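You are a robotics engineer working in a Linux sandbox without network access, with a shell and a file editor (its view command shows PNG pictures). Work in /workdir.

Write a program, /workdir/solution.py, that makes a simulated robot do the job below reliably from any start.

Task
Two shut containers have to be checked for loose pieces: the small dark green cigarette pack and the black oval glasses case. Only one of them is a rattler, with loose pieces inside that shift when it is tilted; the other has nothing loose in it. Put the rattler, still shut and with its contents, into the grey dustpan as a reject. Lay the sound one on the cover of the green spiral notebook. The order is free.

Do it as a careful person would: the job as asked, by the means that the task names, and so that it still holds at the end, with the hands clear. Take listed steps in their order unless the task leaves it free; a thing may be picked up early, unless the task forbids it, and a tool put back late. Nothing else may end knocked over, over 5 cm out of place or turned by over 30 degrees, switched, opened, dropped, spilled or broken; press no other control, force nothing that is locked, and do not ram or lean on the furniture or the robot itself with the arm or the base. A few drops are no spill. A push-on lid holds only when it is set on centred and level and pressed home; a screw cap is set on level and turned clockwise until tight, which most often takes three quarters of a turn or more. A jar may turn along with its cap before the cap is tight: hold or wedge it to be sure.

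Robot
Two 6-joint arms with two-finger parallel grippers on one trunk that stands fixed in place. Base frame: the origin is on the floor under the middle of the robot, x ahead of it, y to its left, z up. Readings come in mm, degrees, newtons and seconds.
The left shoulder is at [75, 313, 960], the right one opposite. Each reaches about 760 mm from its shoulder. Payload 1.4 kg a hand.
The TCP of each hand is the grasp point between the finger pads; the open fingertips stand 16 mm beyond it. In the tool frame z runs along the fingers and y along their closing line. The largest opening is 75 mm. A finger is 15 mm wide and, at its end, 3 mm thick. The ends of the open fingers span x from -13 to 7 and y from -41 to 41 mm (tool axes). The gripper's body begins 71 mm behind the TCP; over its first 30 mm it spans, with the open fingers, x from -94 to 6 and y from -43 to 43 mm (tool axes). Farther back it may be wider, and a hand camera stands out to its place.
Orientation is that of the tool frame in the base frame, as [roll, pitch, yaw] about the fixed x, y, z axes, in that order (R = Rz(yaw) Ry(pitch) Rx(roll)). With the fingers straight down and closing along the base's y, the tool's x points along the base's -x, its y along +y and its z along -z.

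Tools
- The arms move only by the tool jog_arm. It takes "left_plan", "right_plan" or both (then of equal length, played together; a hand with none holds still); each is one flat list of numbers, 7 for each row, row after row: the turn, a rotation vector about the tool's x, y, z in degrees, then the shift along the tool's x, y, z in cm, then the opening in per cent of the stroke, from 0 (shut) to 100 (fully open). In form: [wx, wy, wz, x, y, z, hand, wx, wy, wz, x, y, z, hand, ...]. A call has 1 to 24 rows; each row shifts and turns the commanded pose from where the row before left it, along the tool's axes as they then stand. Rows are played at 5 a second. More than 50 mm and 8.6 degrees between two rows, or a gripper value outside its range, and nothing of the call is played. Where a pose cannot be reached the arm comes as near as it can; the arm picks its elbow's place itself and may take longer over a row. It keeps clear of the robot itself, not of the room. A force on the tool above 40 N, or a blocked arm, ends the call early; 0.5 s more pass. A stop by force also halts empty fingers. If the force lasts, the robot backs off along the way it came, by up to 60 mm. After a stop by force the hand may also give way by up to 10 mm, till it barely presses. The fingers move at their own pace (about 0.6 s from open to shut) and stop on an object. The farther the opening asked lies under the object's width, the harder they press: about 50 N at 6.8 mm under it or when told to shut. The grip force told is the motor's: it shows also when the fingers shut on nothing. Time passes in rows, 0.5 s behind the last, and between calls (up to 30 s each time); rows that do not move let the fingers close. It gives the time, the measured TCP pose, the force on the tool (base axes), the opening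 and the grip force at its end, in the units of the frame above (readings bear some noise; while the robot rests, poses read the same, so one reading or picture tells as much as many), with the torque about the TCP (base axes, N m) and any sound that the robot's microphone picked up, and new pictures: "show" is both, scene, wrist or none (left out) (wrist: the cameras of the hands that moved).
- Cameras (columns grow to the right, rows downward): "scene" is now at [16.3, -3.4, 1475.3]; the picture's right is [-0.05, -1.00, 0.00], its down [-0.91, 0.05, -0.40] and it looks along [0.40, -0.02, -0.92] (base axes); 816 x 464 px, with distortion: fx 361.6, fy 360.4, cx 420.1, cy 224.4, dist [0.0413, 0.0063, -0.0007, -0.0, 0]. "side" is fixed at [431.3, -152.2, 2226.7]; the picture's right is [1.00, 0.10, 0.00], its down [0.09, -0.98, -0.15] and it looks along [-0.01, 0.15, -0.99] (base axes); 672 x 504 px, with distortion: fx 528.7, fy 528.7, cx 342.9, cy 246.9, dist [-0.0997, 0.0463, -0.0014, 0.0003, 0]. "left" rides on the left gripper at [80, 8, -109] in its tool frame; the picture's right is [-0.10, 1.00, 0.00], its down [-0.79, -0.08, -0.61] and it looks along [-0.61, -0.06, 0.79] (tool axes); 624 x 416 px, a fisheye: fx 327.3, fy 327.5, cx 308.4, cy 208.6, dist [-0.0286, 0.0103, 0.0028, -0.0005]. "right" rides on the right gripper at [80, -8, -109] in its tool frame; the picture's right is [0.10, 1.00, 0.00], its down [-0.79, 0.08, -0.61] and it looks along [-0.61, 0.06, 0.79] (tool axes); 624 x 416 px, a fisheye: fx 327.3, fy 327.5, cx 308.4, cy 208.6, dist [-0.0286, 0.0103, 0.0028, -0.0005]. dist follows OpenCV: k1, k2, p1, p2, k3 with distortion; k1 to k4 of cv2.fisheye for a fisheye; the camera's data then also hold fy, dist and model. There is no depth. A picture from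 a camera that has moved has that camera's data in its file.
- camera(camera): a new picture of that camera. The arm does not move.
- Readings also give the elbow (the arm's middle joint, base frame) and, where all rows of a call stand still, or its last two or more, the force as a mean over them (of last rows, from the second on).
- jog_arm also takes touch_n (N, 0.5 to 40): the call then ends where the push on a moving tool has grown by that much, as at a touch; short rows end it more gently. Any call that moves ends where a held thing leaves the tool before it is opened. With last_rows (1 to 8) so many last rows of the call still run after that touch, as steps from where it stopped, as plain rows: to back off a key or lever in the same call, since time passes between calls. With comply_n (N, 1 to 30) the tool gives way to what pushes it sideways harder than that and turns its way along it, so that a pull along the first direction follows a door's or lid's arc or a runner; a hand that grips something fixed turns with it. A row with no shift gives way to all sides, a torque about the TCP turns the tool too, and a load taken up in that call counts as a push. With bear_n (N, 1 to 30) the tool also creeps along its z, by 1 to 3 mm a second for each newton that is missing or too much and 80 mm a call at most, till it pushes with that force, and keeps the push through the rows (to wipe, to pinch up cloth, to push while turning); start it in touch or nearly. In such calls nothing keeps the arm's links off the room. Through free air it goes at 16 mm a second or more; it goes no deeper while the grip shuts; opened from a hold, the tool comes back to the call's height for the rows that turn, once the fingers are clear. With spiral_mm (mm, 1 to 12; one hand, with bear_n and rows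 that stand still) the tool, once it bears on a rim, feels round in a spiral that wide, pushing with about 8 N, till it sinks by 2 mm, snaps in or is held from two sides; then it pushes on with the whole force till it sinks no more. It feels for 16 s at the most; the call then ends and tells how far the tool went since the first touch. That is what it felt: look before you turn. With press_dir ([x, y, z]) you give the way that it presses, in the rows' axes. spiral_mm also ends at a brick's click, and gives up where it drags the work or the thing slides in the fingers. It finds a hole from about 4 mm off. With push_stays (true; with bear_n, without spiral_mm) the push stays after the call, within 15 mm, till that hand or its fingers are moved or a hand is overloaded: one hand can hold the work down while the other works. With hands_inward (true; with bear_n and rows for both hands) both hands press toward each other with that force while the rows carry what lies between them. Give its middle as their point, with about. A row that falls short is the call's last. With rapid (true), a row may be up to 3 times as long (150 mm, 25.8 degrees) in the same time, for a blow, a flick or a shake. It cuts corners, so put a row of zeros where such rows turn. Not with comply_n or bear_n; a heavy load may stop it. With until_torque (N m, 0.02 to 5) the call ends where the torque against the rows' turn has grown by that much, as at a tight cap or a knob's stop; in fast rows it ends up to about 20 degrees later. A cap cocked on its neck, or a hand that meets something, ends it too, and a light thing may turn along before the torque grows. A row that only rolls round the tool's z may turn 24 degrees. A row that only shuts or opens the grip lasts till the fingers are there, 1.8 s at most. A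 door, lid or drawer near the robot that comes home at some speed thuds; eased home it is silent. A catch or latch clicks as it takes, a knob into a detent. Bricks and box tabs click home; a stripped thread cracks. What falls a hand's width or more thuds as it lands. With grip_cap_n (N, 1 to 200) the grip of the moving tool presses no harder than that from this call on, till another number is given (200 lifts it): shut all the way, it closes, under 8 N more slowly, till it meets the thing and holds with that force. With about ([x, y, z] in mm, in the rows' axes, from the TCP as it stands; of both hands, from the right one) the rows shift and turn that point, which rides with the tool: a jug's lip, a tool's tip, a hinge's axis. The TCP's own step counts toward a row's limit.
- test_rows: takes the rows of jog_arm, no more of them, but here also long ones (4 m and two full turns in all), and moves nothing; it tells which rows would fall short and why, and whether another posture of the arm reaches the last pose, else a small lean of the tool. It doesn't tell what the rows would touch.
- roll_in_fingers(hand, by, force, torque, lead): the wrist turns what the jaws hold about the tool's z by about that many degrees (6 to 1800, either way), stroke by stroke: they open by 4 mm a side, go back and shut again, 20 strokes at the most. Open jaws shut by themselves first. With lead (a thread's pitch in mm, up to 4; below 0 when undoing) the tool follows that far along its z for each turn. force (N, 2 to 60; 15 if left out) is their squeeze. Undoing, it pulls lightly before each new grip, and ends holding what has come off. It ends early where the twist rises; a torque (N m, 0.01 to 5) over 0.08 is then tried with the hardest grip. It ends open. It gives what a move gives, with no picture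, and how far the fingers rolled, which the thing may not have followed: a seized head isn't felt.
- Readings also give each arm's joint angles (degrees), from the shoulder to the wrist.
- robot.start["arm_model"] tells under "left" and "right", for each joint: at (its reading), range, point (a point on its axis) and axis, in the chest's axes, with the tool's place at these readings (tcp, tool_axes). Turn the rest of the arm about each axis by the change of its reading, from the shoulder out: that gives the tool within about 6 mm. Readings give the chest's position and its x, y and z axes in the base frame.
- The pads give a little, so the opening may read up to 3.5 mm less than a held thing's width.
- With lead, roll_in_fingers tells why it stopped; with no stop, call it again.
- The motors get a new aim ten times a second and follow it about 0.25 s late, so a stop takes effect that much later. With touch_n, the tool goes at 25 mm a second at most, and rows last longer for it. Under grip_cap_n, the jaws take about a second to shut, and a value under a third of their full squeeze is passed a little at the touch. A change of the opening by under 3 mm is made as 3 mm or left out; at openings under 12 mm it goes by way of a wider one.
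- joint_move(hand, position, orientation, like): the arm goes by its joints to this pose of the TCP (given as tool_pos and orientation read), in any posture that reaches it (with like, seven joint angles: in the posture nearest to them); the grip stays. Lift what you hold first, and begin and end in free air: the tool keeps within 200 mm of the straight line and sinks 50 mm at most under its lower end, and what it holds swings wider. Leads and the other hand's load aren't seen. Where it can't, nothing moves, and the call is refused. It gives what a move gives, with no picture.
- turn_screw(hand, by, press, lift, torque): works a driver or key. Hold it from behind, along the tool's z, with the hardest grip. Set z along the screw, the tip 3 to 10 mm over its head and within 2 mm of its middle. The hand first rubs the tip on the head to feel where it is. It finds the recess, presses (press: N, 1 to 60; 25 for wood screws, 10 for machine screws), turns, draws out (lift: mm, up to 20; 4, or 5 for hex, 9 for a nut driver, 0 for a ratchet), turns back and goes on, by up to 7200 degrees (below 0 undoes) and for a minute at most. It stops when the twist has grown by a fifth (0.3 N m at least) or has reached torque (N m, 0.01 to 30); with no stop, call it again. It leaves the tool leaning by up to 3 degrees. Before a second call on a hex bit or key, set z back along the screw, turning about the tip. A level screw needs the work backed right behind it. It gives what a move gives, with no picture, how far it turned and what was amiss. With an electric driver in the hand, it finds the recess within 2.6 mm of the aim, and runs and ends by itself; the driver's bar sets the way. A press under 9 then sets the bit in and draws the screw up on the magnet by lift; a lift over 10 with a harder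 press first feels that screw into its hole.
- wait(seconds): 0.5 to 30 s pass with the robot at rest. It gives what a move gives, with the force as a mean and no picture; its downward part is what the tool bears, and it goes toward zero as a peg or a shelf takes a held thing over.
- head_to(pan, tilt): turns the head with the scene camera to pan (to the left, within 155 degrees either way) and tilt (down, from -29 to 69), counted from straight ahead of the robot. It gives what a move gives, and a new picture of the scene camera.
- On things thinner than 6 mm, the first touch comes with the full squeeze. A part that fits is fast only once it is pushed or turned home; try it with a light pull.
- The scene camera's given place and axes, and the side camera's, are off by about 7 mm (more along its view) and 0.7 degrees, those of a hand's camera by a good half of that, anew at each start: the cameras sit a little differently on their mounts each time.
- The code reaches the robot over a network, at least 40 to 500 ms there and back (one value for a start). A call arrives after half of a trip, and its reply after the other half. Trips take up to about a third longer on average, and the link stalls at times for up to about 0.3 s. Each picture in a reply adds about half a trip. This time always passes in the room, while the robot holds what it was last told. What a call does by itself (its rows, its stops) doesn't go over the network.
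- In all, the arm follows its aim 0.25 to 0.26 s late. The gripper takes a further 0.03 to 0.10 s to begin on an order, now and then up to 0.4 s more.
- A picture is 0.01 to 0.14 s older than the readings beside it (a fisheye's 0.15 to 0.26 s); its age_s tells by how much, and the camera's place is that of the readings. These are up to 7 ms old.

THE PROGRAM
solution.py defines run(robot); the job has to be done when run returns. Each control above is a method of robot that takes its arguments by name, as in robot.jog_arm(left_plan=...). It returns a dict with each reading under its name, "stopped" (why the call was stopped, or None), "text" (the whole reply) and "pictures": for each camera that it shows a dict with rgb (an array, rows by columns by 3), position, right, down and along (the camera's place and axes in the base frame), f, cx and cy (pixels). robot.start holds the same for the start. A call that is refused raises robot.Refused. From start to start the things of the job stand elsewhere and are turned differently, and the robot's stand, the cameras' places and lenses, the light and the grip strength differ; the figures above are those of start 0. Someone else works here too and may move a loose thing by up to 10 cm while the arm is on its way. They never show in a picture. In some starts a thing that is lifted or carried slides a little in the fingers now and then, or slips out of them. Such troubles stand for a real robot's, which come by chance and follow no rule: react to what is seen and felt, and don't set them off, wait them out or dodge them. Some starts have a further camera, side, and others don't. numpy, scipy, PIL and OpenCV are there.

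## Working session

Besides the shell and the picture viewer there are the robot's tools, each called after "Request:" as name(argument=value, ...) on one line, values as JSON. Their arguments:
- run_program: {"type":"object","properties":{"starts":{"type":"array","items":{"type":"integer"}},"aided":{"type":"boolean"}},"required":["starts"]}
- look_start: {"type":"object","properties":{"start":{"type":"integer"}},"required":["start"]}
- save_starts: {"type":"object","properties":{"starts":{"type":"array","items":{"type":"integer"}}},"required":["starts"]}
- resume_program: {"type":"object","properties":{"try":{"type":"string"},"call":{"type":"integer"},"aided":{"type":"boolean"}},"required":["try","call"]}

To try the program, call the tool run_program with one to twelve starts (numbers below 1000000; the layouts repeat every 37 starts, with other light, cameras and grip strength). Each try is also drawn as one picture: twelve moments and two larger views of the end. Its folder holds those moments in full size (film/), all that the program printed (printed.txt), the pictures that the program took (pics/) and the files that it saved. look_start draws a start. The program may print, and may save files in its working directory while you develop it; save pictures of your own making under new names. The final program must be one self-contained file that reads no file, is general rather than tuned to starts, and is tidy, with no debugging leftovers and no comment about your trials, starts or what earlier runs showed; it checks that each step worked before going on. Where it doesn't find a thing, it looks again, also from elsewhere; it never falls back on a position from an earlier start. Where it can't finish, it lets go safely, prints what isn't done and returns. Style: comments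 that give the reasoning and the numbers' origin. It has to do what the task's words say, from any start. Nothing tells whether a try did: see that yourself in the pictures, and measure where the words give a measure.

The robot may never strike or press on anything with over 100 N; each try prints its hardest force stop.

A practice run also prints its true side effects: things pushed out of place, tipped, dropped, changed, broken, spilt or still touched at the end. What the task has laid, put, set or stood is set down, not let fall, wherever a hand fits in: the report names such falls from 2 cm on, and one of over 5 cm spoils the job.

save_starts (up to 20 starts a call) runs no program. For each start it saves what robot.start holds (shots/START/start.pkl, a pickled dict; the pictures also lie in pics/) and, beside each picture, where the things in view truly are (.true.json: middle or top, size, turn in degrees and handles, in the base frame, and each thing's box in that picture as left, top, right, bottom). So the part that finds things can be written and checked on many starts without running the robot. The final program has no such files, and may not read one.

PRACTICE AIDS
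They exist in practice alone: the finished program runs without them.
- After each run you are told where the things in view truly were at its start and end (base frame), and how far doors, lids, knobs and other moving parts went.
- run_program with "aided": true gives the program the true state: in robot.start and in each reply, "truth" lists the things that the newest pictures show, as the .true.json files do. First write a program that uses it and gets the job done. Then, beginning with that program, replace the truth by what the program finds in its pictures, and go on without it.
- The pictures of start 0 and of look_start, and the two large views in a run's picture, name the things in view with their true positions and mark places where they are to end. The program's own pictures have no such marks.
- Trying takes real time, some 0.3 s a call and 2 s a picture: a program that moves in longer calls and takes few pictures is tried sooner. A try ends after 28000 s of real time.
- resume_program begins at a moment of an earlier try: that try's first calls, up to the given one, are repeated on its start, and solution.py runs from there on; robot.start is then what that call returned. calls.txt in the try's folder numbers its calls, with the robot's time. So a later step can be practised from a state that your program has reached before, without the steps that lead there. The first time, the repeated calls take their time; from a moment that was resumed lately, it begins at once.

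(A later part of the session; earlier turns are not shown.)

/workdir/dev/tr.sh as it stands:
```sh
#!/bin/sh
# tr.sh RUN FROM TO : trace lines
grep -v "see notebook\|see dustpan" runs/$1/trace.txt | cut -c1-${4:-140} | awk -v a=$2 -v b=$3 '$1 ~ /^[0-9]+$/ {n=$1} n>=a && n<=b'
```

Request:
run_program(starts=[153,160,161,162,163,165,166,167,168,169,170,171], aided=true)

```text
start 153: the program ran to its end; ended at 144 s after 76 calls; force stops 0; side effects: none; picture: runs/041_start153/film.png
truly, at the start (base frame, mm): cigarette pack middle [613.0, 287.0, 753.0], turned -107.0 degrees; dustpan middle [423.0, -318.0, 775.0], turned 90.0 degrees; glasses case middle [321.0, 196.0, 763.0], turned -15.0 degrees; notebook middle [530.0, 70.0, 749.0], turned 90.0 degrees; cover of the yellow paperback book middle [648.0, -112.0, 775.0], turned to -0.0 degrees (shut 0.0, open 180.0); front half of the yellow paperback book middle [648.0, -112.0, 772.0], turned to -0.0 degrees (shut 0.0, open 180.0); yellow paperback book middle [648.0, -112.0, 765.0], turned -94.0 degrees; cover of the blue paperback book middle [650.0, -115.0, 760.0], turned to -0.0 degrees (shut 0.0, open 180.0)
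truly, at the end (base frame, mm): cigarette pack middle [416.0, -263.0, 757.0], turned -104.0 degrees; dustpan middle [424.0, -314.0, 775.0], turned 90.0 degrees; glasses case middle [515.0, 72.0, 776.0], turned -6.0 degrees; notebook middle [530.0, 70.0, 749.0], turned 90.0 degrees
truly, parts that move: cover of the yellow paperback book turns from 0 (shut) to 180 (open) degrees: -0 at the start, -0 to -0 on the way, -0 at the end; front half of the yellow paperback book turns from 0 (shut) to 180 (open) degrees: -0 at the start, -0 to -0 on the way, -0 at the end; cover of the blue paperback book turns from 0 (shut) to 180 (open) degrees: -0 at the start, -0 to -0 on the way, -0 at the end; cigarette pack lid turns from 0 (shut) to 150 (open) degrees: -0 at the start, -0 to 0.3 on the way, 0 at the end; front half of the blue paperback book turns from 0 (shut) to 180 (open) degrees: -0 at the start, -0 to -0 on the way, -0 at the end; cover of the pale pink paperback book turns from 0 (shut) to 180 (open) degrees: -0 at the start, -0 to -0 on the way, -0 at the end; front half of the pale pink paperback book turns from 0 (shut) to 180 (open) degrees: -0 at the start, -0 to -0 on the way, -0 at the end; cover of the white paperback book turns from 0 (shut) to 180 (open) degrees: -0 at the start, -0 to -0 on the way, -0 at the end
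Tilted the glasses case: nothing was heard or felt.
Looking again: the cigarette pack is harder to reach than it seemed.
Tilted the cigarette pack: nothing was heard or felt.
Done: the glasses case lies on the notebook and the cigarette pack lies in the dustpan.

start 160: the program ran to its end; ended at 157 s after 77 calls; force stops 0; side effects: none; picture: runs/041_start160/film.png
truly, at the start (base frame, mm): cigarette pack middle [560.0, 356.0, 753.0], turned -155.0 degrees; dustpan middle [395.0, -313.0, 775.0], turned 85.0 degrees; glasses case middle [351.0, 252.0, 763.0], turned -106.0 degrees; notebook middle [548.0, 146.0, 749.0], turned 81.0 degrees; cover of the yellow paperback book middle [648.0, -62.0, 775.0], turned to -0.0 degrees (shut 0.0, open 180.0); front half of the yellow paperback book middle [648.0, -62.0, 772.0], turned to -0.0 degrees (shut 0.0, open 180.0); yellow paperback book middle [648.0, -62.0, 765.0], turned -94.0 degrees; cover of the blue paperback book middle [650.0, -65.0, 760.0], turned to -0.0 degrees (shut 0.0, open 180.0); front half of the blue paperback book middle [650.0, -65.0, 756.0], turned to -0.0 degrees (shut 0.0, open 180.0)
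truly, at the end (base frame, mm): cigarette pack middle [389.0, -255.0, 757.0], turned -108.0 degrees; dustpan middle [395.0, -313.0, 775.0], turned 85.0 degrees; glasses case middle [552.0, 152.0, 776.0], turned -10.0 degrees; notebook middle [548.0, 146.0, 749.0], turned 81.0 degrees
truly, parts that move: cover of the yellow paperback book turns from 0 (shut) to 180 (open) degrees: -0 at the start, -0 to -0 on the way, -0 at the end; front half of the yellow paperback book turns from 0 (shut) to 180 (open) degrees: -0 at the start, -0 to -0 on the way, -0 at the end; cover of the blue paperback book turns from 0 (shut) to 180 (open) degrees: -0 at the start, -0 to -0 on the way, -0 at the end; front half of the blue paperback book turns from 0 (shut) to 180 (open) degrees: -0 at the start, -0 to -0 on the way, -0 at the end; cigarette pack lid turns from 0 (shut) to 150 (open) degrees: -0 at the start, -0 to -0 on the way, 0 at the end
Looking again: the glasses case has been moved.
Tilted the glasses case: nothing was heard or felt.
Tilted the cigarette pack: nothing was heard or felt.
Done: the glasses case lies on the notebook and the cigarette pack lies in the dustpan.

start 161: the program ran to its end; ended at 147 s after 77 calls; force stops 0; side effects: none; picture: runs/041_start161/film.png
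truly, at the start (base frame, mm): cigarette pack middle [606.0, 406.0, 753.0], turned -13.0 degrees; dustpan middle [423.0, -268.0, 775.0], turned 90.0 degrees; glasses case middle [340.0, 375.0, 763.0], turned 16.0 degrees; notebook middle [527.0, 143.0, 749.0], turned 105.0 degrees; cover of the yellow paperback book middle [648.0, -62.0, 775.0], turned to -0.0 degrees (shut 0.0, open 180.0); front half of the yellow paperback book middle [648.0, -62.0, 772.0], turned to -0.0 degrees (shut 0.0, open 180.0); yellow paperback book middle [648.0, -62.0, 765.0], turned -94.0 degrees; cover of the blue paperback book middle [650.0, -65.0, 760.0], turned to -0.0 degrees (shut 0.0, open 180.0)
truly, at the end (base frame, mm): cigarette pack middle [422.0, -222.0, 757.0], turned -102.0 degrees; dustpan middle [426.0, -259.0, 775.0], turned 90.0 degrees; glasses case middle [521.0, 145.0, 776.0], turned 14.0 degrees; notebook middle [527.0, 143.0, 749.0], turned 106.0 degrees
truly, parts that move: cover of the yellow paperback book turns from 0 (shut) to 180 (open) degrees: -0 at the start, -0 to -0 on the way, -0 at the end; front half of the yellow paperback book turns from 0 (shut) to 180 (open) degrees: -0 at the start, -0 to -0 on the way, -0 at the end; cover of the blue paperback book turns from 0 (shut) to 180 (open) degrees: -0 at the start, -0 to -0 on the way, -0 at the end; cigarette pack lid turns from 0 (shut) to 150 (open) degrees: -0 at the start, -0 to -0 on the way, 0 at the end; front half of the blue paperback book turns from 0 (shut) to 180 (open) degrees: -0 at the start, -0 to -0 on the way, -0 at the end; cover of the pale pink paperback book turns from 0 (shut) to 180 (open) degrees: -0 at the start, -0 to -0 on the way, -0 at the end; front half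 of the pale pink paperback book turns from 0 (shut) to 180 (open) degrees: -0 at the start, -0 to -0 on the way, -0 at the end; cover of the white paperback book turns from 0 (shut) to 180 (open) degrees: -0 at the start, -0 to -0 on the way, -0 at the end
Looking again: the glasses case has been moved.
Tilted the glasses case: nothing was heard or felt.
Tilted the cigarette pack: nothing was heard or felt.
Done: the glasses case lies on the notebook and the cigarette pack lies in the dustpan.

start 162: the program ran to its end; ended at 208 s after 99 calls; force stops 0; side effects: none; picture: runs/041_start162/film.png
truly, at the start (base frame, mm): cigarette pack middle [709.0, 509.0, 753.0], turned -66.0 degrees; dustpan middle [470.0, -240.0, 775.0], turned -86.0 degrees; glasses case middle [496.0, 307.0, 763.0], turned 79.0 degrees; notebook middle [621.0, 99.0, 749.0], turned -103.0 degrees
truly, at the end (base frame, mm): cigarette pack middle [484.0, -279.0, 757.0], turned 108.0 degrees; dustpan middle [470.0, -240.0, 775.0], turned -86.0 degrees; glasses case middle [625.0, 100.0, 776.0], turned -11.0 degrees; notebook middle [621.0, 99.0, 749.0], turned -103.0 degrees
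truly, parts that move: cigarette pack lid turns from 0 (shut) to 150 (open) degrees: -0 at the start, -0 to 0.8 on the way, -0 at the end; cover of the pale pink paperback book turns from 0 (shut) to 180 (open) degrees: -0 at the start, -0 to -0 on the way, -0 at the end; front half of the pale pink paperback book turns from 0 (shut) to 180 (open) degrees: -0 at the start, -0 to -0 on the way, -0 at the end; cover of the black paperback book turns from 0 (shut) to 180 (open) degrees: -0 at the start, -0 to -0 on the way, -0 at the end; front half of the black paperback book turns from 0 (shut) to 180 (open) degrees: -0 at the start, -0 to -0 on the way, -0 at the end; cover of the white paperback book turns from 0 (shut) to 180 (open) degrees: -0 at the start, -0 to -0 on the way, -0 at the end; front half of the white paperback book turns from 0 (shut) to 180 (open) degrees: -0 at the start, -0 to -0 on the way, -0 at the end; cover of the yellow paperback book turns from 0 (shut) to 180 (open) degrees: -0 at the start, -0 to -0 on the way, -0 at the end
Looking again: the glasses case has been moved.
Tilted the glasses case: nothing was heard or felt.
Tilted the cigarette pack: nothing was heard or felt.
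Done: the glasses case lies on the notebook and the cigarette pack lies in the dustpan.

start 163: the program ran to its end; ended at 290 s after 87 calls; force stops 0; side effects: none; picture: runs/041_start163/film.png
truly, at the start (base frame, mm): cigarette pack middle [769.0, 314.0, 753.0], turned 8.0 degrees; dustpan middle [473.0, -268.0, 775.0], turned 90.0 degrees; glasses case middle [366.0, 244.0, 763.0], turned -61.0 degrees; notebook middle [619.0, 125.0, 749.0], turned -101.0 degrees
truly, at the end (base frame, mm): cigarette pack middle [797.0, 176.0, 753.0], turned 20.0 degrees; dustpan middle [473.0, -268.0, 775.0], turned 90.0 degrees; glasses case middle [366.0, 244.0, 763.0], turned -61.0 degrees; notebook middle [619.0, 125.0, 749.0], turned -101.0 degrees; cigarette pack lid middle [783.0, 216.0, 756.0], turned to 0.0 degrees (shut 0.0, open 150.0); cover of the yellow paperback book middle [698.0, -62.0, 775.0], turned to -0.0 degrees (shut 0.0, open 180.0); front half of the yellow paperback book middle [698.0, -62.0, 772.0], turned to -0.0 degrees (shut 0.0, open 180.0); yellow paperback book middle [698.0, -62.0, 765.0], turned -94.0 degrees; cover of the blue paperback book middle [700.0, -65.0, 760.0], turned to -0.0 degrees (shut 0.0, open 180.0); front half of the blue paperback book middle [700.0, -65.0, 756.0], turned to -0.0 degrees (shut 0.0, open 180.0); blue paperback book middle [700.0, -65.0, 747.0], turned -86.0 degrees
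truly, parts that move: cigarette pack lid turns from 0 (shut) to 150 (open) degrees: -0 at the start, -0 to -0 on the way, 0 at the end; cover of the white paperback book turns from 0 (shut) to 180 (open) degrees: -0 at the start, -0 to -0 on the way, -0 at the end; front half of the white paperback book turns from 0 (shut) to 180 (open) degrees: -0 at the start, -0 to -0 on the way, -0 at the end; cover of the yellow paperback book turns from 0 (shut) to 180 (open) degrees: -0 at the start, -0 to -0 on the way, -0 at the end; front half of the yellow paperback book turns from 0 (shut) to 180 (open) degrees: -0 at the start, -0 to -0 on the way, -0 at the end; cover of the blue paperback book turns from 0 (shut) to 180 (open) degrees: -0 at the start, -0 to -0 on the way, -0 at the end; front half of the blue paperback book turns from 0 (shut) to 180 (open) degrees: -0 at the start, -0 to -0 on the way, -0 at the end; cover of the pale pink paperback book turns from 0 (shut) to 180 (open) degrees: -0 at the start, -0 to -0 on the way, -0 at the end
Looking again: the pack has been moved.
Looking again: left arm: stopped in row 17 (left hand): the arm was blocked; the commanded pose is now the measured one.
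Looking again: left arm: stopped in row 17 (left hand): the arm was blocked; the commanded pose is now the measured one.
Looking again: the pack has been moved.
Looking again: the fingertips reach no side of the pack.
Looking again: left arm: stopped in row 17 (left hand): the arm was blocked; the commanded pose is now the measured one.
Looking again: the left hand does not see the cigarette pack where it was.
Looking again: left arm: stopped in row 17 (left hand): the arm was blocked; the commanded pose is now the measured one.
Looking again: the left hand does not see the cigarette pack where it was.
Looking again: the left hand does not see the cigarette pack where it was.
Looking again: the fingertips reach no side of the pack.
Looking again: left arm: stopped in row 17 (left hand): the arm was blocked; the commanded pose is now the measured one.
Looking again: the left hand does not see the cigarette pack where it was.
Looking again: left arm: stopped in row 17 (left hand): the arm was blocked; the commanded pose is now the measured one.
Looking again: the left hand does not see the cigarette pack where it was.
Not done: the glasses case is not checked and sorted.
Not done: the cigarette pack is not checked and sorted.

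start 165: the program ran to its end; ended at 193 s after 100 calls; force stops 0; side effects: none; picture: runs/041_start165/film.png
truly, at the start (base frame, mm): cigarette pack middle [674.0, 353.0, 753.0], turned 85.0 degrees; dustpan middle [397.0, -299.0, 775.0], turned 86.0 degrees; glasses case middle [313.0, 374.0, 763.0], turned 130.0 degrees; notebook middle [435.0, 72.0, 749.0], turned -100.0 degrees; cover of the yellow paperback book middle [648.0, -112.0, 775.0], turned to -0.0 degrees (shut 0.0, open 180.0); front half of the yellow paperback book middle [648.0, -112.0, 772.0], turned to -0.0 degrees (shut 0.0, open 180.0); yellow paperback book middle [648.0, -112.0, 765.0], turned -94.0 degrees; cover of the blue paperback book middle [650.0, -115.0, 760.0], turned to -0.0 degrees (shut 0.0, open 180.0); cigarette pack lid middle [632.0, 357.0, 756.0], turned to -0.0 degrees (shut 0.0, open 150.0); front half of the blue paperback book middle [650.0, -115.0, 756.0], turned to -0.0 degrees (shut 0.0, open 180.0)
truly, at the end (base frame, mm): cigarette pack middle [396.0, -249.0, 757.0], turned 75.0 degrees; dustpan middle [397.0, -299.0, 775.0], turned 86.0 degrees; glasses case middle [422.0, 96.0, 776.0], turned 175.0 degrees; notebook middle [435.0, 72.0, 749.0], turned -101.0 degrees; cigarette pack lid middle [356.0, -238.0, 760.0], turned to -0.0 degrees (shut 0.0, open 150.0)
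truly, parts that move: cover of the yellow paperback book turns from 0 (shut) to 180 (open) degrees: -0 at the start, -0 to -0 on the way, -0 at the end; front half of the yellow paperback book turns from 0 (shut) to 180 (open) degrees: -0 at the start, -0 to -0 on the way, -0 at the end; cover of the blue paperback book turns from 0 (shut) to 180 (open) degrees: -0 at the start, -0 to -0 on the way, -0 at the end; cigarette pack lid turns from 0 (shut) to 150 (open) degrees: -0 at the start, -0 to 0.1 on the way, -0 at the end; front half of the blue paperback book turns from 0 (shut) to 180 (open) degrees: -0 at the start, -0 to -0 on the way, -0 at the end; cover of the pale pink paperback book turns from 0 (shut) to 180 (open) degrees: -0 at the start, -0 to -0 on the way, -0 at the end; front half of the pale pink paperback book turns from 0 (shut) to 180 (open) degrees: -0 at the start, -0 to -0 on the way, -0 at the end; cover of the white paperback book turns from 0 (shut) to 180 (open) degrees: -0 at the start, -0 to -0 on the way, -0 at the end
Tilted the glasses case: nothing was heard or felt.
Tilted the cigarette pack: nothing was heard or felt.
Done: the glasses case lies on the notebook and the cigarette pack lies in the dustpan.

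start 166: the program ran to its end; ended at 199 s after 103 calls; force stops 0; side effects: none; picture: runs/041_start166/film.png
truly, at the start (base frame, mm): cigarette pack middle [663.0, 254.0, 753.0], turned -35.0 degrees; dustpan middle [406.0, -389.0, 775.0], turned 93.0 degrees; glasses case middle [387.0, 344.0, 763.0], turned 33.0 degrees; notebook middle [647.0, 66.0, 749.0], turned 95.0 degrees; cigarette pack lid middle [687.0, 288.0, 756.0], turned to -0.0 degrees (shut 0.0, open 150.0)
truly, at the end (base frame, mm): cigarette pack middle [409.0, -346.0, 757.0], turned -103.0 degrees; dustpan middle [406.0, -389.0, 775.0], turned 93.0 degrees; glasses case middle [659.0, 69.0, 776.0], turned -12.0 degrees; notebook middle [647.0, 66.0, 749.0], turned 95.0 degrees; cigarette pack lid middle [449.0, -356.0, 760.0], turned to 0.0 degrees (shut 0.0, open 150.0)
truly, parts that move: cigarette pack lid turns from 0 (shut) to 150 (open) degrees: -0 at the start, -0 to 0.7 on the way, 0 at the end; cover of the yellow paperback book turns from 0 (shut) to 180 (open) degrees: -0 at the start, -0 to -0 on the way, -0 at the end; front half of the yellow paperback book turns from 0 (shut) to 180 (open) degrees: -0 at the start, -0 to -0 on the way, -0 at the end; cover of the blue paperback book turns from 0 (shut) to 180 (open) degrees: -0 at the start, -0 to -0 on the way, -0 at the end; front half of the blue paperback book turns from 0 (shut) to 180 (open) degrees: -0 at the start, -0 to -0 on the way, -0 at the end; cover of the white paperback book turns from 0 (shut) to 180 (open) degrees: -0 at the start, -0 to -0 on the way, -0 at the end; front half of the white paperback book turns from 0 (shut) to 180 (open) degrees: -0 at the start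, -0 to -0 on the way, -0 at the end; cover of the pale pink paperback book turns from 0 (shut) to 180 (open) degrees: -0 at the start, -0 to -0 on the way, -0 at the end
Tilted the glasses case: nothing was heard or felt.
Tilted the cigarette pack: nothing was heard or felt.
Done: the glasses case lies on the notebook and the cigarette pack lies in the dustpan.

start 167: the program ran to its end; ended at 193 s after 89 calls; force stops 0; side effects: none; picture: runs/041_start167/film.png
truly, at the start (base frame, mm): cigarette pack middle [733.0, 343.0, 753.0], turned 179.0 degrees; dustpan middle [439.0, -239.0, 775.0], turned 91.0 degrees; glasses case middle [444.0, 346.0, 763.0], turned 143.0 degrees; notebook middle [567.0, 128.0, 749.0], turned 84.0 degrees
truly, at the end (base frame, mm): cigarette pack middle [449.0, -183.0, 757.0], turned 76.0 degrees; dustpan middle [439.0, -239.0, 775.0], turned 91.0 degrees; glasses case middle [576.0, 133.0, 776.0], turned 170.0 degrees; notebook middle [567.0, 128.0, 749.0], turned 84.0 degrees
truly, parts that move: cigarette pack lid turns from 0 (shut) to 150 (open) degrees: -0 at the start, -0 to -0 on the way, 0 at the end; cover of the white paperback book turns from 0 (shut) to 180 (open) degrees: -0 at the start, -0 to -0 on the way, -0 at the end; front half of the white paperback book turns from 0 (shut) to 180 (open) degrees: -0 at the start, -0 to -0 on the way, -0 at the end; cover of the pale pink paperback book turns from 0 (shut) to 180 (open) degrees: -0 at the start, -0 to -0 on the way, -0 at the end; front half of the pale pink paperback book turns from 0 (shut) to 180 (open) degrees: -0 at the start, -0 to -0 on the way, -0 at the end; cover of the yellow paperback book turns from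 0 (shut) to 180 (open) degrees: -0 at the start, -0 to -0 on the way, -0 at the end; front half of the yellow paperback book turns from 0 (shut) to 180 (open) degrees: -0 at the start, -0 to -0 on the way, -0 at the end; cover of the blue paperback book turns from 0 (shut) to 180 (open) degrees: -0 at the start, -0 to -0 on the way, -0 at the end
Tilted the glasses case: nothing was heard or felt.
Tilted the cigarette pack: nothing was heard or felt.
Done: the glasses case lies on the notebook and the cigarette pack lies in the dustpan.

start 168: the program ran to its end; ended at 340 s after 137 calls; force stops 0; side effects: none; picture: runs/041_start168/film.png
truly, at the start (base frame, mm): cigarette pack middle [770.0, 310.0, 753.0], turned 69.0 degrees; dustpan middle [352.0, -313.0, 775.0], turned 87.0 degrees; glasses case middle [266.0, 171.0, 763.0], turned 44.0 degrees; notebook middle [556.0, 96.0, 749.0], turned 95.0 degrees; cover of the yellow paperback book middle [598.0, -112.0, 775.0], turned to -0.0 degrees (shut 0.0, open 180.0); front half of the yellow paperback book middle [598.0, -112.0, 772.0], turned to -0.0 degrees (shut 0.0, open 180.0); yellow paperback book middle [598.0, -112.0, 765.0], turned -94.0 degrees; cover of the blue paperback book middle [600.0, -115.0, 760.0], turned to -0.0 degrees (shut 0.0, open 180.0); front half of the blue paperback book middle [600.0, -115.0, 756.0], turned to -0.0 degrees (shut 0.0, open 180.0); blue paperback book middle [600.0, -115.0, 747.0], turned -86.0 degrees
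truly, at the end (base frame, mm): cigarette pack middle [364.0, -278.0, 757.0], turned 74.0 degrees; dustpan middle [352.0, -313.0, 775.0], turned 87.0 degrees; glasses case middle [552.0, 107.0, 776.0], turned 3.0 degrees; notebook middle [556.0, 96.0, 749.0], turned 95.0 degrees; cigarette pack lid middle [324.0, -266.0, 760.0], turned to 0.0 degrees (shut 0.0, open 150.0)
truly, parts that move: cover of the yellow paperback book turns from 0 (shut) to 180 (open) degrees: -0 at the start, -0 to -0 on the way, -0 at the end; front half of the yellow paperback book turns from 0 (shut) to 180 (open) degrees: -0 at the start, -0 to -0 on the way, -0 at the end; cover of the blue paperback book turns from 0 (shut) to 180 (open) degrees: -0 at the start, -0 to -0 on the way, -0 at the end; front half of the blue paperback book turns from 0 (shut) to 180 (open) degrees: -0 at the start, -0 to -0 on the way, -0 at the end; cigarette pack lid turns from 0 (shut) to 150 (open) degrees: -0 at the start, -0 to 0.2 on the way, 0 at the end; cover of the white paperback book turns from 0 (shut) to 180 (open) degrees: -0 at the start, -0 to -0 on the way, -0 at the end; front half of the white paperback book turns from 0 (shut) to 180 (open) degrees: -0 at the start, -0 to -0 on the way, -0 at the end; cover of the pale pink paperback book turns from 0 (shut) to 180 (open) degrees: -0 at the start, -0 to -0 on the way, -0 at the end
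Looking again: the glasses case is harder to reach than it seemed.
Tilted the glasses case: nothing was heard or felt.
Looking again: left arm: the glasses case is no longer in the fingers.
Looking again: the cigarette pack is harder to reach than it seemed.
Tilted the cigarette pack: nothing was heard or felt.
Done: the glasses case lies on the notebook and the cigarette pack lies in the dustpan.

start 169: the program ran to its end; ended at 219 s after 98 calls; force stops 0; side effects: none; picture: runs/041_start169/film.png
truly, at the start (base frame, mm): cigarette pack middle [790.0, 406.0, 753.0], turned -144.0 degrees; dustpan middle [473.0, -318.0, 775.0], turned 90.0 degrees; glasses case middle [359.0, 366.0, 763.0], turned 85.0 degrees; notebook middle [591.0, 79.0, 749.0], turned 109.0 degrees
truly, at the end (base frame, mm): cigarette pack middle [488.0, -271.0, 757.0], turned 72.0 degrees; dustpan middle [471.0, -324.0, 775.0], turned 90.0 degrees; glasses case middle [587.0, 91.0, 776.0], turned 17.0 degrees; notebook middle [591.0, 79.0, 749.0], turned 109.0 degrees
truly, parts that move: cigarette pack lid turns from 0 (shut) to 150 (open) degrees: -0 at the start, -0 to -0 on the way, 0 at the end; cover of the pale pink paperback book turns from 0 (shut) to 180 (open) degrees: -0 at the start, -0 to -0 on the way, -0 at the end; front half of the pale pink paperback book turns from 0 (shut) to 180 (open) degrees: -0 at the start, -0 to -0 on the way, -0 at the end; cover of the white paperback book turns from 0 (shut) to 180 (open) degrees: -0 at the start, -0 to -0 on the way, -0 at the end; front half of the white paperback book turns from 0 (shut) to 180 (open) degrees: -0 at the start, -0 to -0 on the way, -0 at the end; cover of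 the black paperback book turns from 0 (shut) to 180 (open) degrees: -0 at the start, -0 to -0 on the way, -0 at the end; front half of the black paperback book turns from 0 (shut) to 180 (open) degrees: -0 at the start, -0 to -0 on the way, -0 at the end; cover of the yellow paperback book turns from 0 (shut) to 180 (open) degrees: -0 at the start, -0 to -0 on the way, -0 at the end
Tilted the glasses case: nothing was heard or felt.
Tilted the cigarette pack: nothing was heard or felt.
Done: the glasses case lies on the notebook and the cigarette pack lies in the dustpan.

start 170: the program ran to its end; ended at 160 s after 82 calls; force stops 0; side effects: none; picture: runs/041_start170/film.png
truly, at the start (base frame, mm): cigarette pack middle [752.0, 294.0, 753.0], turned 84.0 degrees; dustpan middle [373.0, -418.0, 775.0], turned 90.0 degrees; glasses case middle [309.0, 256.0, 763.0], turned 100.0 degrees; notebook middle [571.0, -15.0, 749.0], turned -84.0 degrees; cover of the yellow paperback book middle [598.0, -212.0, 775.0], turned to -0.0 degrees (shut 0.0, open 180.0); front half of the yellow paperback book middle [598.0, -212.0, 772.0], turned to -0.0 degrees (shut 0.0, open 180.0); yellow paperback book middle [598.0, -212.0, 765.0], turned -94.0 degrees; cover of the blue paperback book middle [600.0, -215.0, 760.0], turned to -0.0 degrees (shut 0.0, open 180.0); front half of the blue paperback book middle [600.0, -215.0, 756.0], turned to -0.0 degrees (shut 0.0, open 180.0); blue paperback book middle [600.0, -215.0, 747.0], turned -86.0 degrees
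truly, at the end (base frame, mm): cigarette pack middle [384.0, -377.0, 757.0], turned 75.0 degrees; dustpan middle [373.0, -418.0, 775.0], turned 90.0 degrees; glasses case middle [569.0, 0.0, 776.0], turned -172.0 degrees; notebook middle [571.0, -15.0, 749.0], turned -84.0 degrees; cigarette pack lid middle [344.0, -367.0, 760.0], turned to 0.0 degrees (shut 0.0, open 150.0)
truly, parts that move: cover of the yellow paperback book turns from 0 (shut) to 180 (open) degrees: -0 at the start, -0 to -0 on the way, -0 at the end; front half of the yellow paperback book turns from 0 (shut) to 180 (open) degrees: -0 at the start, -0 to -0 on the way, -0 at the end; cover of the blue paperback book turns from 0 (shut) to 180 (open) degrees: -0 at the start, -0 to -0 on the way, -0 at the end; front half of the blue paperback book turns from 0 (shut) to 180 (open) degrees: -0 at the start, -0 to -0 on the way, -0 at the end; cigarette pack lid turns from 0 (shut) to 150 (open) degrees: -0 at the start, -0 to -0 on the way, 0 at the end; cover of the white paperback book turns from 0 (shut) to 180 (open) degrees: -0 at the start, -0 to -0 on the way, -0 at the end; front half of the white paperback book turns from 0 (shut) to 180 (open) degrees: -0 at the start, -0 to -0 on the way, -0 at the end; cover of the pale pink paperback book turns from 0 (shut) to 180 (open) degrees: -0 at the start, -0 to -0 on the way, -0 at the end
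Tilted the glasses case: nothing was heard or felt.
Tilted the cigarette pack: nothing was heard or felt.
Done: the glasses case lies on the notebook and the cigarette pack lies in the dustpan.

start 171: the program ran to its end; ended at 166 s after 88 calls; force stops 0; side effects: none; picture: runs/041_start171/film.png
truly, at the start (base frame, mm): cigarette pack middle [745.0, 265.0, 753.0], turned 74.0 degrees; dustpan middle [373.0, -418.0, 775.0], turned 90.0 degrees; glasses case middle [265.0, 121.0, 763.0], turned 103.0 degrees; notebook middle [519.0, -20.0, 749.0], turned -104.0 degrees; cover of the yellow paperback book middle [598.0, -212.0, 775.0], turned to -0.0 degrees (shut 0.0, open 180.0); front half of the yellow paperback book middle [598.0, -212.0, 772.0], turned to -0.0 degrees (shut 0.0, open 180.0); yellow paperback book middle [598.0, -212.0, 765.0], turned -94.0 degrees; cover of the blue paperback book middle [600.0, -215.0, 760.0], turned to -0.0 degrees (shut 0.0, open 180.0); front half of the blue paperback book middle [600.0, -215.0, 756.0], turned to -0.0 degrees (shut 0.0, open 180.0); blue paperback book middle [600.0, -215.0, 747.0], turned -86.0 degrees
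truly, at the end (base frame, mm): cigarette pack middle [389.0, -374.0, 757.0], turned 74.0 degrees; dustpan middle [373.0, -418.0, 775.0], turned 90.0 degrees; glasses case middle [510.0, -18.0, 776.0], turned -17.0 degrees; notebook middle [519.0, -20.0, 749.0], turned -104.0 degrees; cigarette pack lid middle [349.0, -363.0, 760.0], turned to -0.0 degrees (shut 0.0, open 150.0)
truly, parts that move: cover of the yellow paperback book turns from 0 (shut) to 180 (open) degrees: -0 at the start, -0 to -0 on the way, -0 at the end; front half of the yellow paperback book turns from 0 (shut) to 180 (open) degrees: -0 at the start, -0 to -0 on the way, -0 at the end; cover of the blue paperback book turns from 0 (shut) to 180 (open) degrees: -0 at the start, -0 to -0 on the way, -0 at the end; front half of the blue paperback book turns from 0 (shut) to 180 (open) degrees: -0 at the start, -0 to -0 on the way, -0 at the end; cigarette pack lid turns from 0 (shut) to 150 (open) degrees: -0 at the start, -0 to 0.1 on the way, -0 at the end; cover of the white paperback book turns from 0 (shut) to 180 (open) degrees: -0 at the start, -0 to -0 on the way, -0 at the end; front half of the white paperback book turns from 0 (shut) to 180 (open) degrees: -0 at the start, -0 to -0 on the way, -0 at the end; cover of the pale pink paperback book turns from 0 (shut) to 180 (open) degrees: -0 at the start, -0 to -0 on the way, -0 at the end
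Looking again: the glasses case has been moved.
Tilted the glasses case: nothing was heard or felt.
Tilted the cigarette pack: nothing was heard or felt.
Done: the glasses case lies on the notebook and the cigarette pack lies in the dustpan.
```

```bash
cd /workdir; sh dev/tr.sh 041_start163 0 48 170
```

```text
== survey
1 l t2.4 n8 at[145 565 1003] err[-2 -3 -1] e89 F[-2 -4 -3] w75.0 g0   
2 r t5.4 n11 at[147 -570 1003] err[-0 -3 -1] e87 F[2 -4 3] w75.0 g0   
   see pack [768 318 743] 98  q0.99 s1.00 [0.0 0.0] TRUE [769 314 753] 8.0 t0
   see case [370 242 743] 119  q1.00 s1.00 [0.0 0.0] TRUE [366 244 763] -61.0 t1
== pull_in pack [768 318 743] 98
4 l t13.1 n14 at[793 317 854] err[4 -4 17] e45 F[6 0 2] w0.0 g46 T[769 314 753] t0  
   see pack [760 307 732] 97  q0.50 s1.00 [0.5 -0.9] TRUE [769 314 753] 8.0 t0
5 l t15.1 n4 at[780 315 787] err[0 -1 2] e46 F[-2 -0 1] w0.0 g45 T[769 314 753] t0  
   see pack [786 320 718] 96  q0.92 s1.00 [0.8 -4.6] TRUE [769 314 753] 8.0 t0
!! pull_in the pack has been moved
== recover
6 l t17.1 n5 at[778 315 852] err[-2 -1 -14] e48 F[-2 -1 -1] w0.0 g46 T[769 314 753] t0  
== survey
7 l t20.7 n14 at[149 567 998] err[2 -0 -6] e89 F[-0 -2 -4] w74.6 g0 T[769 314 753] t0  
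   see pack [768 318 743] 97  q0.97 s1.00 [0.0 0.0] TRUE [769 314 753] 8.0 t0
   see case [370 242 743] 119  q1.00 s1.00 [0.0 0.0] TRUE [366 244 763] -61.0 t1
== pull_in pack [760 307 732] 97
9 l t28.9 n16 at[783 302 838] err[2 -3 11] e49 F[-11 1 3] w0.0 g42 T[769 314 753] t0  
   see pack [784 316 715] 97  q0.94 s1.00 [-1.6 -2.0] TRUE [769 314 753] 8.0 t0
10 l t33.6 n17 at[790 370 774] err[1 -3 8] e42 F[-8 -2 4] w0.0 g42 T[769 314 753] t0  
   see pack [789 321 715] 97  q0.90 s0.66 [0.2 -3.4] TRUE [769 314 753] 8.0 t0
11 l t35.7 n5 at[786 378 723] err[0 -3 2] e33 F[1 0 0] w0.0 g42 T[769 314 753] t0  
12 l t37.5 n5 at[785 346 724] err[-0 7 -3] e34 F[4 1 -4] w0.0 g42 T[774 295 753] t0  
13 l t39.0 n4 at[782 303 725] err[-1 2 -2] e40 F[7 1 -5] w0.0 g42 T[777 252 753] t0  
14 l t41.2 n7 at[780 302 834] err[-2 1 -13] e50 F[11 1 -3] w0.0 g42 T[777 251 753] t0  
== survey
15 l t44.7 n14 at[147 567 1001] err[0 -0 -3] e89 F[-2 -3 -4] w74.8 g0 T[777 251 753] t0  
   see pack [775 255 743] 99  q0.80 s1.00 [0.0 0.0] TRUE [777 251 753] 10.0 t0
   see case [370 242 743] 119  q1.00 s1.00 [0.0 0.0] TRUE [366 244 763] -61.0 t1
== pull_in pack [792 253 715] 99
17 l t53.1 n16 at[781 197 813] err[-3 -2 4] e48 F[-8 0 1] w0.0 g46 T[777 251 753] t0  
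   see pack [795 257 720] 98  q0.96 s0.98 [-0.2 -4.6] TRUE [777 251 753] 10.0 t0
18 l t55.5 n5 at[791 318 778] err[-0 2 6] e43 F[-3 -1 2] w0.0 g46 T[777 251 753] t0  
   see pack [796 254 715] 99  q0.88 s0.52 [-1.0 -2.7] TRUE [777 251 753] 10.0 t0
19 l t57.7 n5 at[791 312 731] err[0 3 9] e34 F[-2 -0 3] w0.0 g46 T[777 251 753] t0  
20 l t59.0 n3 at[779 298 733] err[6 13 11] e41 F[8 4 -5] w0.0 g45 T[777 249 753] t0  
21 l t60.6 n4 at[760 273 729] err[6 14 5] e42 F[8 3 -3] w0.0 g45 T[782 228 753] t0  
22 l t62.7 n7 at[751 262 830] err[-3 4 -15] e44 F[10 -0 -3] w0.0 g46 T[784 221 753] t0  
== survey
23 l t66.2 n14 at[144 561 996] err[-3 -6 -8] e90 F[0 -1 -3] w75.0 g0 T[784 221 753] t0  
   see pack [782 224 743] 110  q0.91 s1.00 [0.0 0.0] TRUE [784 221 753] 20.0 t0
   see case [369 242 743] 119  q0.99 s1.00 [0.0 0.0] TRUE [366 244 763] -61.0 t1
== pull_in pack [801 226 720] 110
25 l t75.2 n17 at[790 222 812] err[0 0 0] e35 F[7 -2 -2] w0.0 g40 T[784 221 753] t0  stopped in row 17 (left hand): the arm was blocked; the commanded pose is now the mea
!! pull_in left arm: stopped in row 17 (left hand): the arm was blocked; the commanded pose is now the measured one
== recover
26 l t76.7 n3 at[789 221 854] err[-1 -0 -14] e36 F[3 -1 -2] w0.0 g40 T[784 221 753] t0  
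== survey
27 l t80.8 n17 at[146 566 1001] err[-1 -1 -3] e88 F[-1 -3 -3] w75.0 g0 T[784 221 753] t0  
   see pack [782 224 743] 110  q0.91 s1.00 [0.0 0.0] TRUE [784 221 753] 20.0 t0
   see case [369 242 743] 119  q1.00 s1.00 [0.0 0.0] TRUE [366 244 763] -61.0 t1
== pull_in pack [802 226 720] 110
29 l t89.7 n17 at[792 226 804] err[0 0 0] e30 F[11 -2 -2] w0.0 g40 T[784 221 753] t0  stopped in row 17 (left hand): the arm was blocked; the commanded pose is now the me
!! pull_in left arm: stopped in row 17 (left hand): the arm was blocked; the commanded pose is now the measured one
== recover
30 l t91.3 n4 at[786 227 849] err[-4 1 -19] e34 F[-0 -0 -2] w0.0 g39 T[784 221 753] t0  
== survey
31 l t95.5 n17 at[147 563 1001] err[0 -4 -3] e88 F[-1 -3 -4] w75.0 g0 T[784 221 753] t0  
   see pack [782 224 743] 110  q0.93 s1.00 [0.0 0.0] TRUE [784 221 753] 20.0 t0
   see case [370 242 743] 119  q1.00 s1.00 [0.0 0.0] TRUE [366 244 763] -61.0 t1
== pull_in pack [802 226 720] 110
33 l t104.2 n17 at[790 227 814] err[0 -1 14] e37 F[9 -2 -0] w0.0 g46 T[784 221 753] t0  
   see pack [770 238 711] 108  q0.39 s1.00 [0.4 0.3] TRUE [784 221 753] 20.0 t0
34 l t108.9 n17 at[783 259 761] err[-4 -1 -2] e44 F[2 -1 -0] w0.0 g46 T[784 221 753] t0  
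   see pack [802 227 716] 109  q0.96 s0.92 [-0.3 -3.9] TRUE [784 221 753] 20.0 t0
!! pull_in the pack has been moved
== recover
35 l t111.1 n6 at[783 260 855] err[-3 -0 -14] e49 F[3 0 -2] w0.0 g46 T[784 221 753] t0  
== survey
36 l t114.9 n15 at[148 574 1006] err[1 6 2] e86 F[1 3 2] w74.8 g0 T[784 221 753] t0  
   see pack [782 224 743] 110  q0.91 s1.00 [0.0 0.0] TRUE [784 221 753] 20.0 t0
   see case [369 242 743] 119  q0.99 s1.00 [0.0 0.0] TRUE [366 244 763] -61.0 t1
== pull_in pack [770 238 711] 110
38 l t122.5 n15 at[786 249 807] err[-4 -0 3] e48 F[-0 0 1] w0.0 g40 T[784 221 753] t0  
   see pack [798 228 715] 108  q0.79 s1.00 [-0.6 -1.7] TRUE [784 221 753] 20.0 t0
!! pull_in the fingertips reach no side of the pack
== recover
39 l t124.6 n4 at[786 250 846] err[-4 0 -19] e48 F[3 0 -1] w0.0 g40 T[784 221 753] t0  
== survey
40 l t128.3 n15 at[147 568 1004] err[0 0 1] e88 F[0 1 -1] w74.8 g0 T[784 221 753] t0  
   see pack [782 224 743] 110  q0.91 s1.00 [0.0 0.0] TRUE [784 221 753] 20.0 t0
   see case [369 242 743] 119  q0.98 s1.00 [0.0 0.0] TRUE [366 244 763] -61.0 t1
== pull_in pack [798 228 715] 110
42 l t136.2 n15 at[792 287 813] err[-1 -4 5] e48 F[0 0 2] w0.0 g45 T[784 221 753] t0  
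   see pack [795 227 713] 108  q0.84 s0.56 [-0.1 0.3] TRUE [784 221 753] 20.0 t0
43 l t138.1 n4 at[792 287 768] err[0 -3 3] e41 F[6 -0 1] w0.0 g45 T[784 221 753] t0  
   see pack [802 228 714] 107  q0.82 s0.54 [-0.0 -1.8] TRUE [784 221 753] 20.0 t0
44 l t140.4 n5 at[790 294 730] err[-1 -0 6] e35 F[2 -0 1] w0.0 g46 T[784 221 753] t0  
45 l t142.2 n5 at[788 265 727] err[1 11 4] e36 F[-9 2 4] w0.0 g45 T[786 214 753] t0  
46 l t143.7 n4 at[785 227 726] err[1 12 4] e35 F[-3 1 2] w0.0 g45 T[795 180 753] t0  
47 l t145.9 n7 at[776 220 820] err[-8 5 -23] e50 F[1 0 -3] w0.0 g45 T[797 176 753] t0  
== survey
48 l t149.7 n15 at[145 572 1006] err[-2 5 2] e87 F[1 0 -0] w74.6 g0 T[797 176 753] t0  
   see pack [794 182 743] 109  q0.83 s1.00 [0.0 0.0] TRUE [797 176 753] 20.0 t0
   see case [369 242 743] 119  q1.00 s1.00 [0.0 0.0] TRUE [366 244 763] -61.0 t1
== pull_in pack [807 185 713] 109
```

View /workdir/runs/041_start163/film.png

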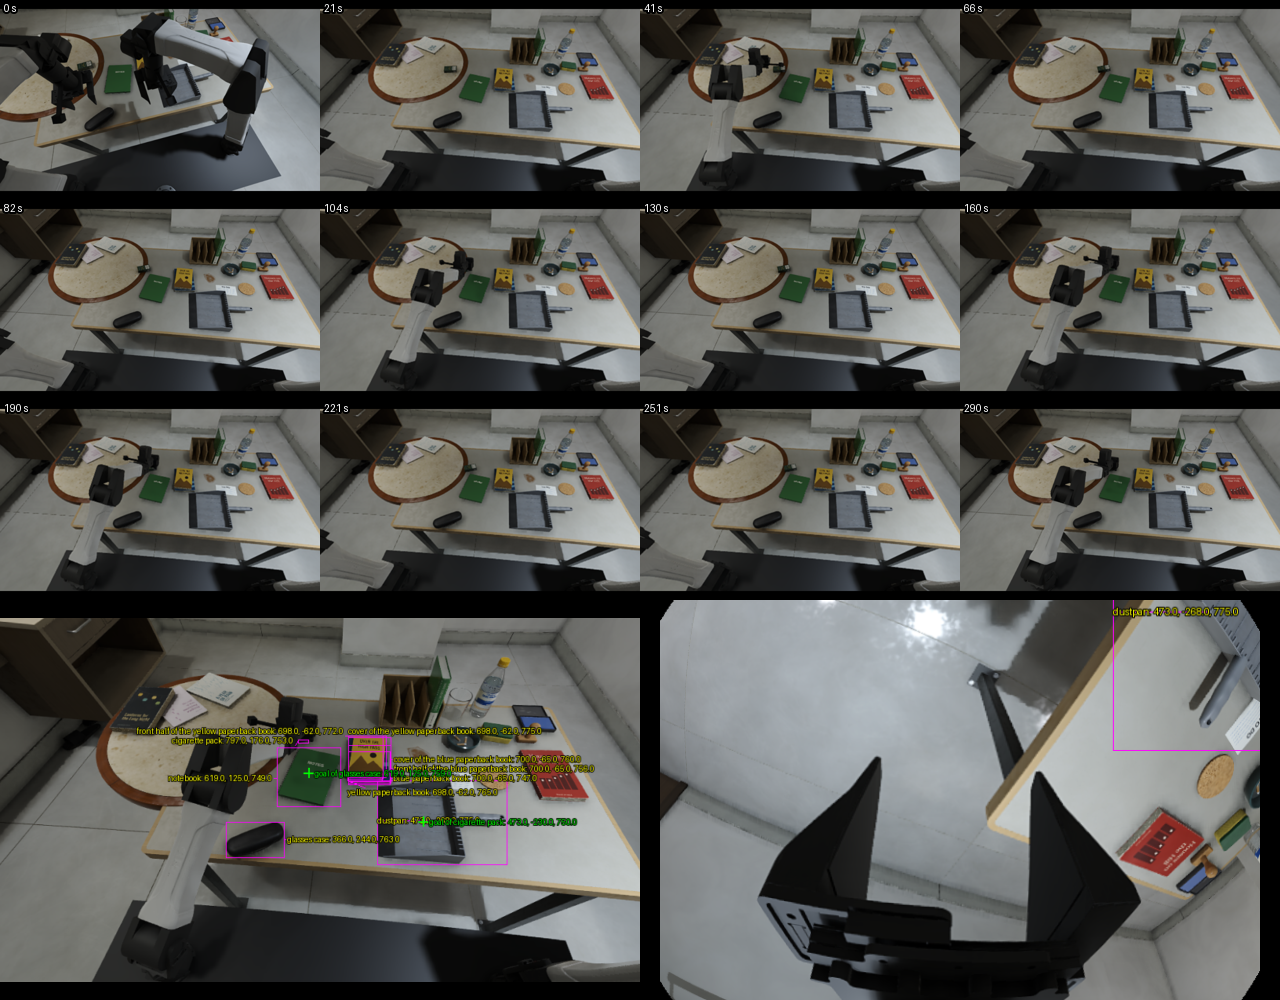

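```bash
cd /workdir; ls dev; for f in dev/e*.py; do echo "--- $f: $(grep -il 'drag\|pull' $f) $(head -3 $f | tr '\n' ' ' | cut -c1-150)"; done; ls runs | tr '\n' ' '
```

```text
a1.py
a2.py
a3.py
a4.py
a5.py
a6.py
avg.py
build.sh
cam0.py
data.py
e10.py
e11.py
e12.py
e13.py
e14.py
e15.py
e16.py
e17.py
e18.py
e19.py
e2.py
e20.py
e21.py
e3.py
e4.py
e5.py
e6.py
e7.py
e8.py
e9.py
fake.py
fing.py
heads.pkl
held.py
holds.py
kin.py
lay.py
lib0.py
lp.py
m1.png
m2.png
m3.py
m_004_start17.png
m_004_start9.png
mont.py
ortho2.py
ortho_all.py
ov.py
p1.py
p2.py
p3.py
p4.py
p5.py
pics.py
plot.py
short.py
sub.py
summ.py
surveys.pkl
t1.py
t10.py
t11.py
t12.py
t13.py
t14.py
t15.py
t16.py
t17.py
t18.py
t19.py
t2.py
t20.py
t21.py
t22.py
t23.py
t24.py
t25.py
t26.py
t27.py
t28.py
t3.py
t30.py
t31.py
t32.py
t33.py
t34.py
t34p.py
t4.py
t5.py
t6.py
t7.py
t8.py
t9.py
tail.py
tr.sh
v3
vt.py
z.py
z2.py
--- dev/e10.py:  def run(robot):     L = Arm(robot, 'left'); t0 = time.time()     try: 
--- dev/e11.py:  def run(robot):     L = Arm(robot, 'left'); L.grip = 0; t0 = time.time()     try: 
--- dev/e12.py:  def run(robot):     L = Arm(robot, 'left'); t0 = time.time()     try: 
--- dev/e13.py:  def run(robot):     L = Arm(robot, 'left'); Rr = Arm(robot, 'right'); t0 = time.time()     try: 
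--- dev/e14.py: dev/e14.py def pull_in(A, T, m=5):     T = T.copy()     for _ in range(80): 
--- dev/e15.py: dev/e15.py def tool_of(r,side): return pose(r[side+'_tool_pos'],Rotation.from_euler('xyz',r[side+'_orientation'],degrees=True).as_matrix()) def run(robot):     L
--- dev/e16.py: dev/e16.py def run(robot):     L, R = Arm(robot, 'left'), Arm(robot, 'right')     go = dict(mm=70, deg=14, rapid=True) 
--- dev/e17.py: dev/e17.py def run(robot):     L, R = Arm(robot, 'left'), Arm(robot, 'right'); K=Reach('left')     K.LOW=K.LOW.copy(); K.LOW[2]=rad(20) 
--- dev/e18.py:  def run(robot):     robot=_Robot(robot)     try: 
--- dev/e19.py: dev/e19.py   def run(robot): 
--- dev/e2.py:  def run(robot):     L, R = Arm(robot, 'left'), Arm(robot, 'right')     try: 
--- dev/e20.py: dev/e20.py   def run(robot): 
--- dev/e21.py:    _MODE=[None] 
--- dev/e3.py:  def run(robot):     L, R = Arm(robot, 'left'), Arm(robot, 'right')     try: 
--- dev/e4.py:  def run(robot):     L = Arm(robot, 'left'); L.grip = 0     try: 
--- dev/e5.py:  def run(robot):     L = Arm(robot, 'left'); L.grip = 0     try: 
--- dev/e6.py:  def run(robot):     L = Arm(robot, 'left'); L.grip = 0     try: 
--- dev/e7.py:  def run(robot):     L = Arm(robot, 'left'); L.grip = 0     try: 
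--- dev/e8.py:  def run(robot):     L = Arm(robot, 'left'); L.grip = 0     try: 
--- dev/e9.py:  def run(robot):     L = Arm(robot, 'left'); L.grip = 0     t0 = time.time() 
003_start0 004_start17 004_start9 005_start12 005_start4 006_start12 007_start12 008_start12 009_start12 010_start1 011_start16 012_start49 013_start1003 014_start77777 015_start23 016_start12 017_start12 018_start12 019_start12 020_start12 021_start12 022_start12 023_start12 024_start12 025_start1 025_start14 025_start16 025_start19 025_start3 025_start5 025_start8 025_start9 026_start14 026_start9 027_start14 027_start9 028_start6 029_start1 029_start34 030_start19 030_start5 031_start16 031_start19 031_start34 031_start5 032_start1 032_start12 033_start0 033_start16 033_start18 033_start21 033_start25 033_start5 034_start4 035_start12 035_start4 036_start0 036_start16 036_start21 036_start34 036_start5 037_start12 037_start17 038_start12 038_start17 038_start5 040_start148 040_start149 040_start150 040_start151 040_start152 040_start154 040_start155 040_start156 040_start157 040_start158 040_start159 040_start164 041_start153 041_start160 041_start161 041_start162 041_start163 041_start165 041_start166 041_start167 041_start168 041_start169 041_start170 041_start171 
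```

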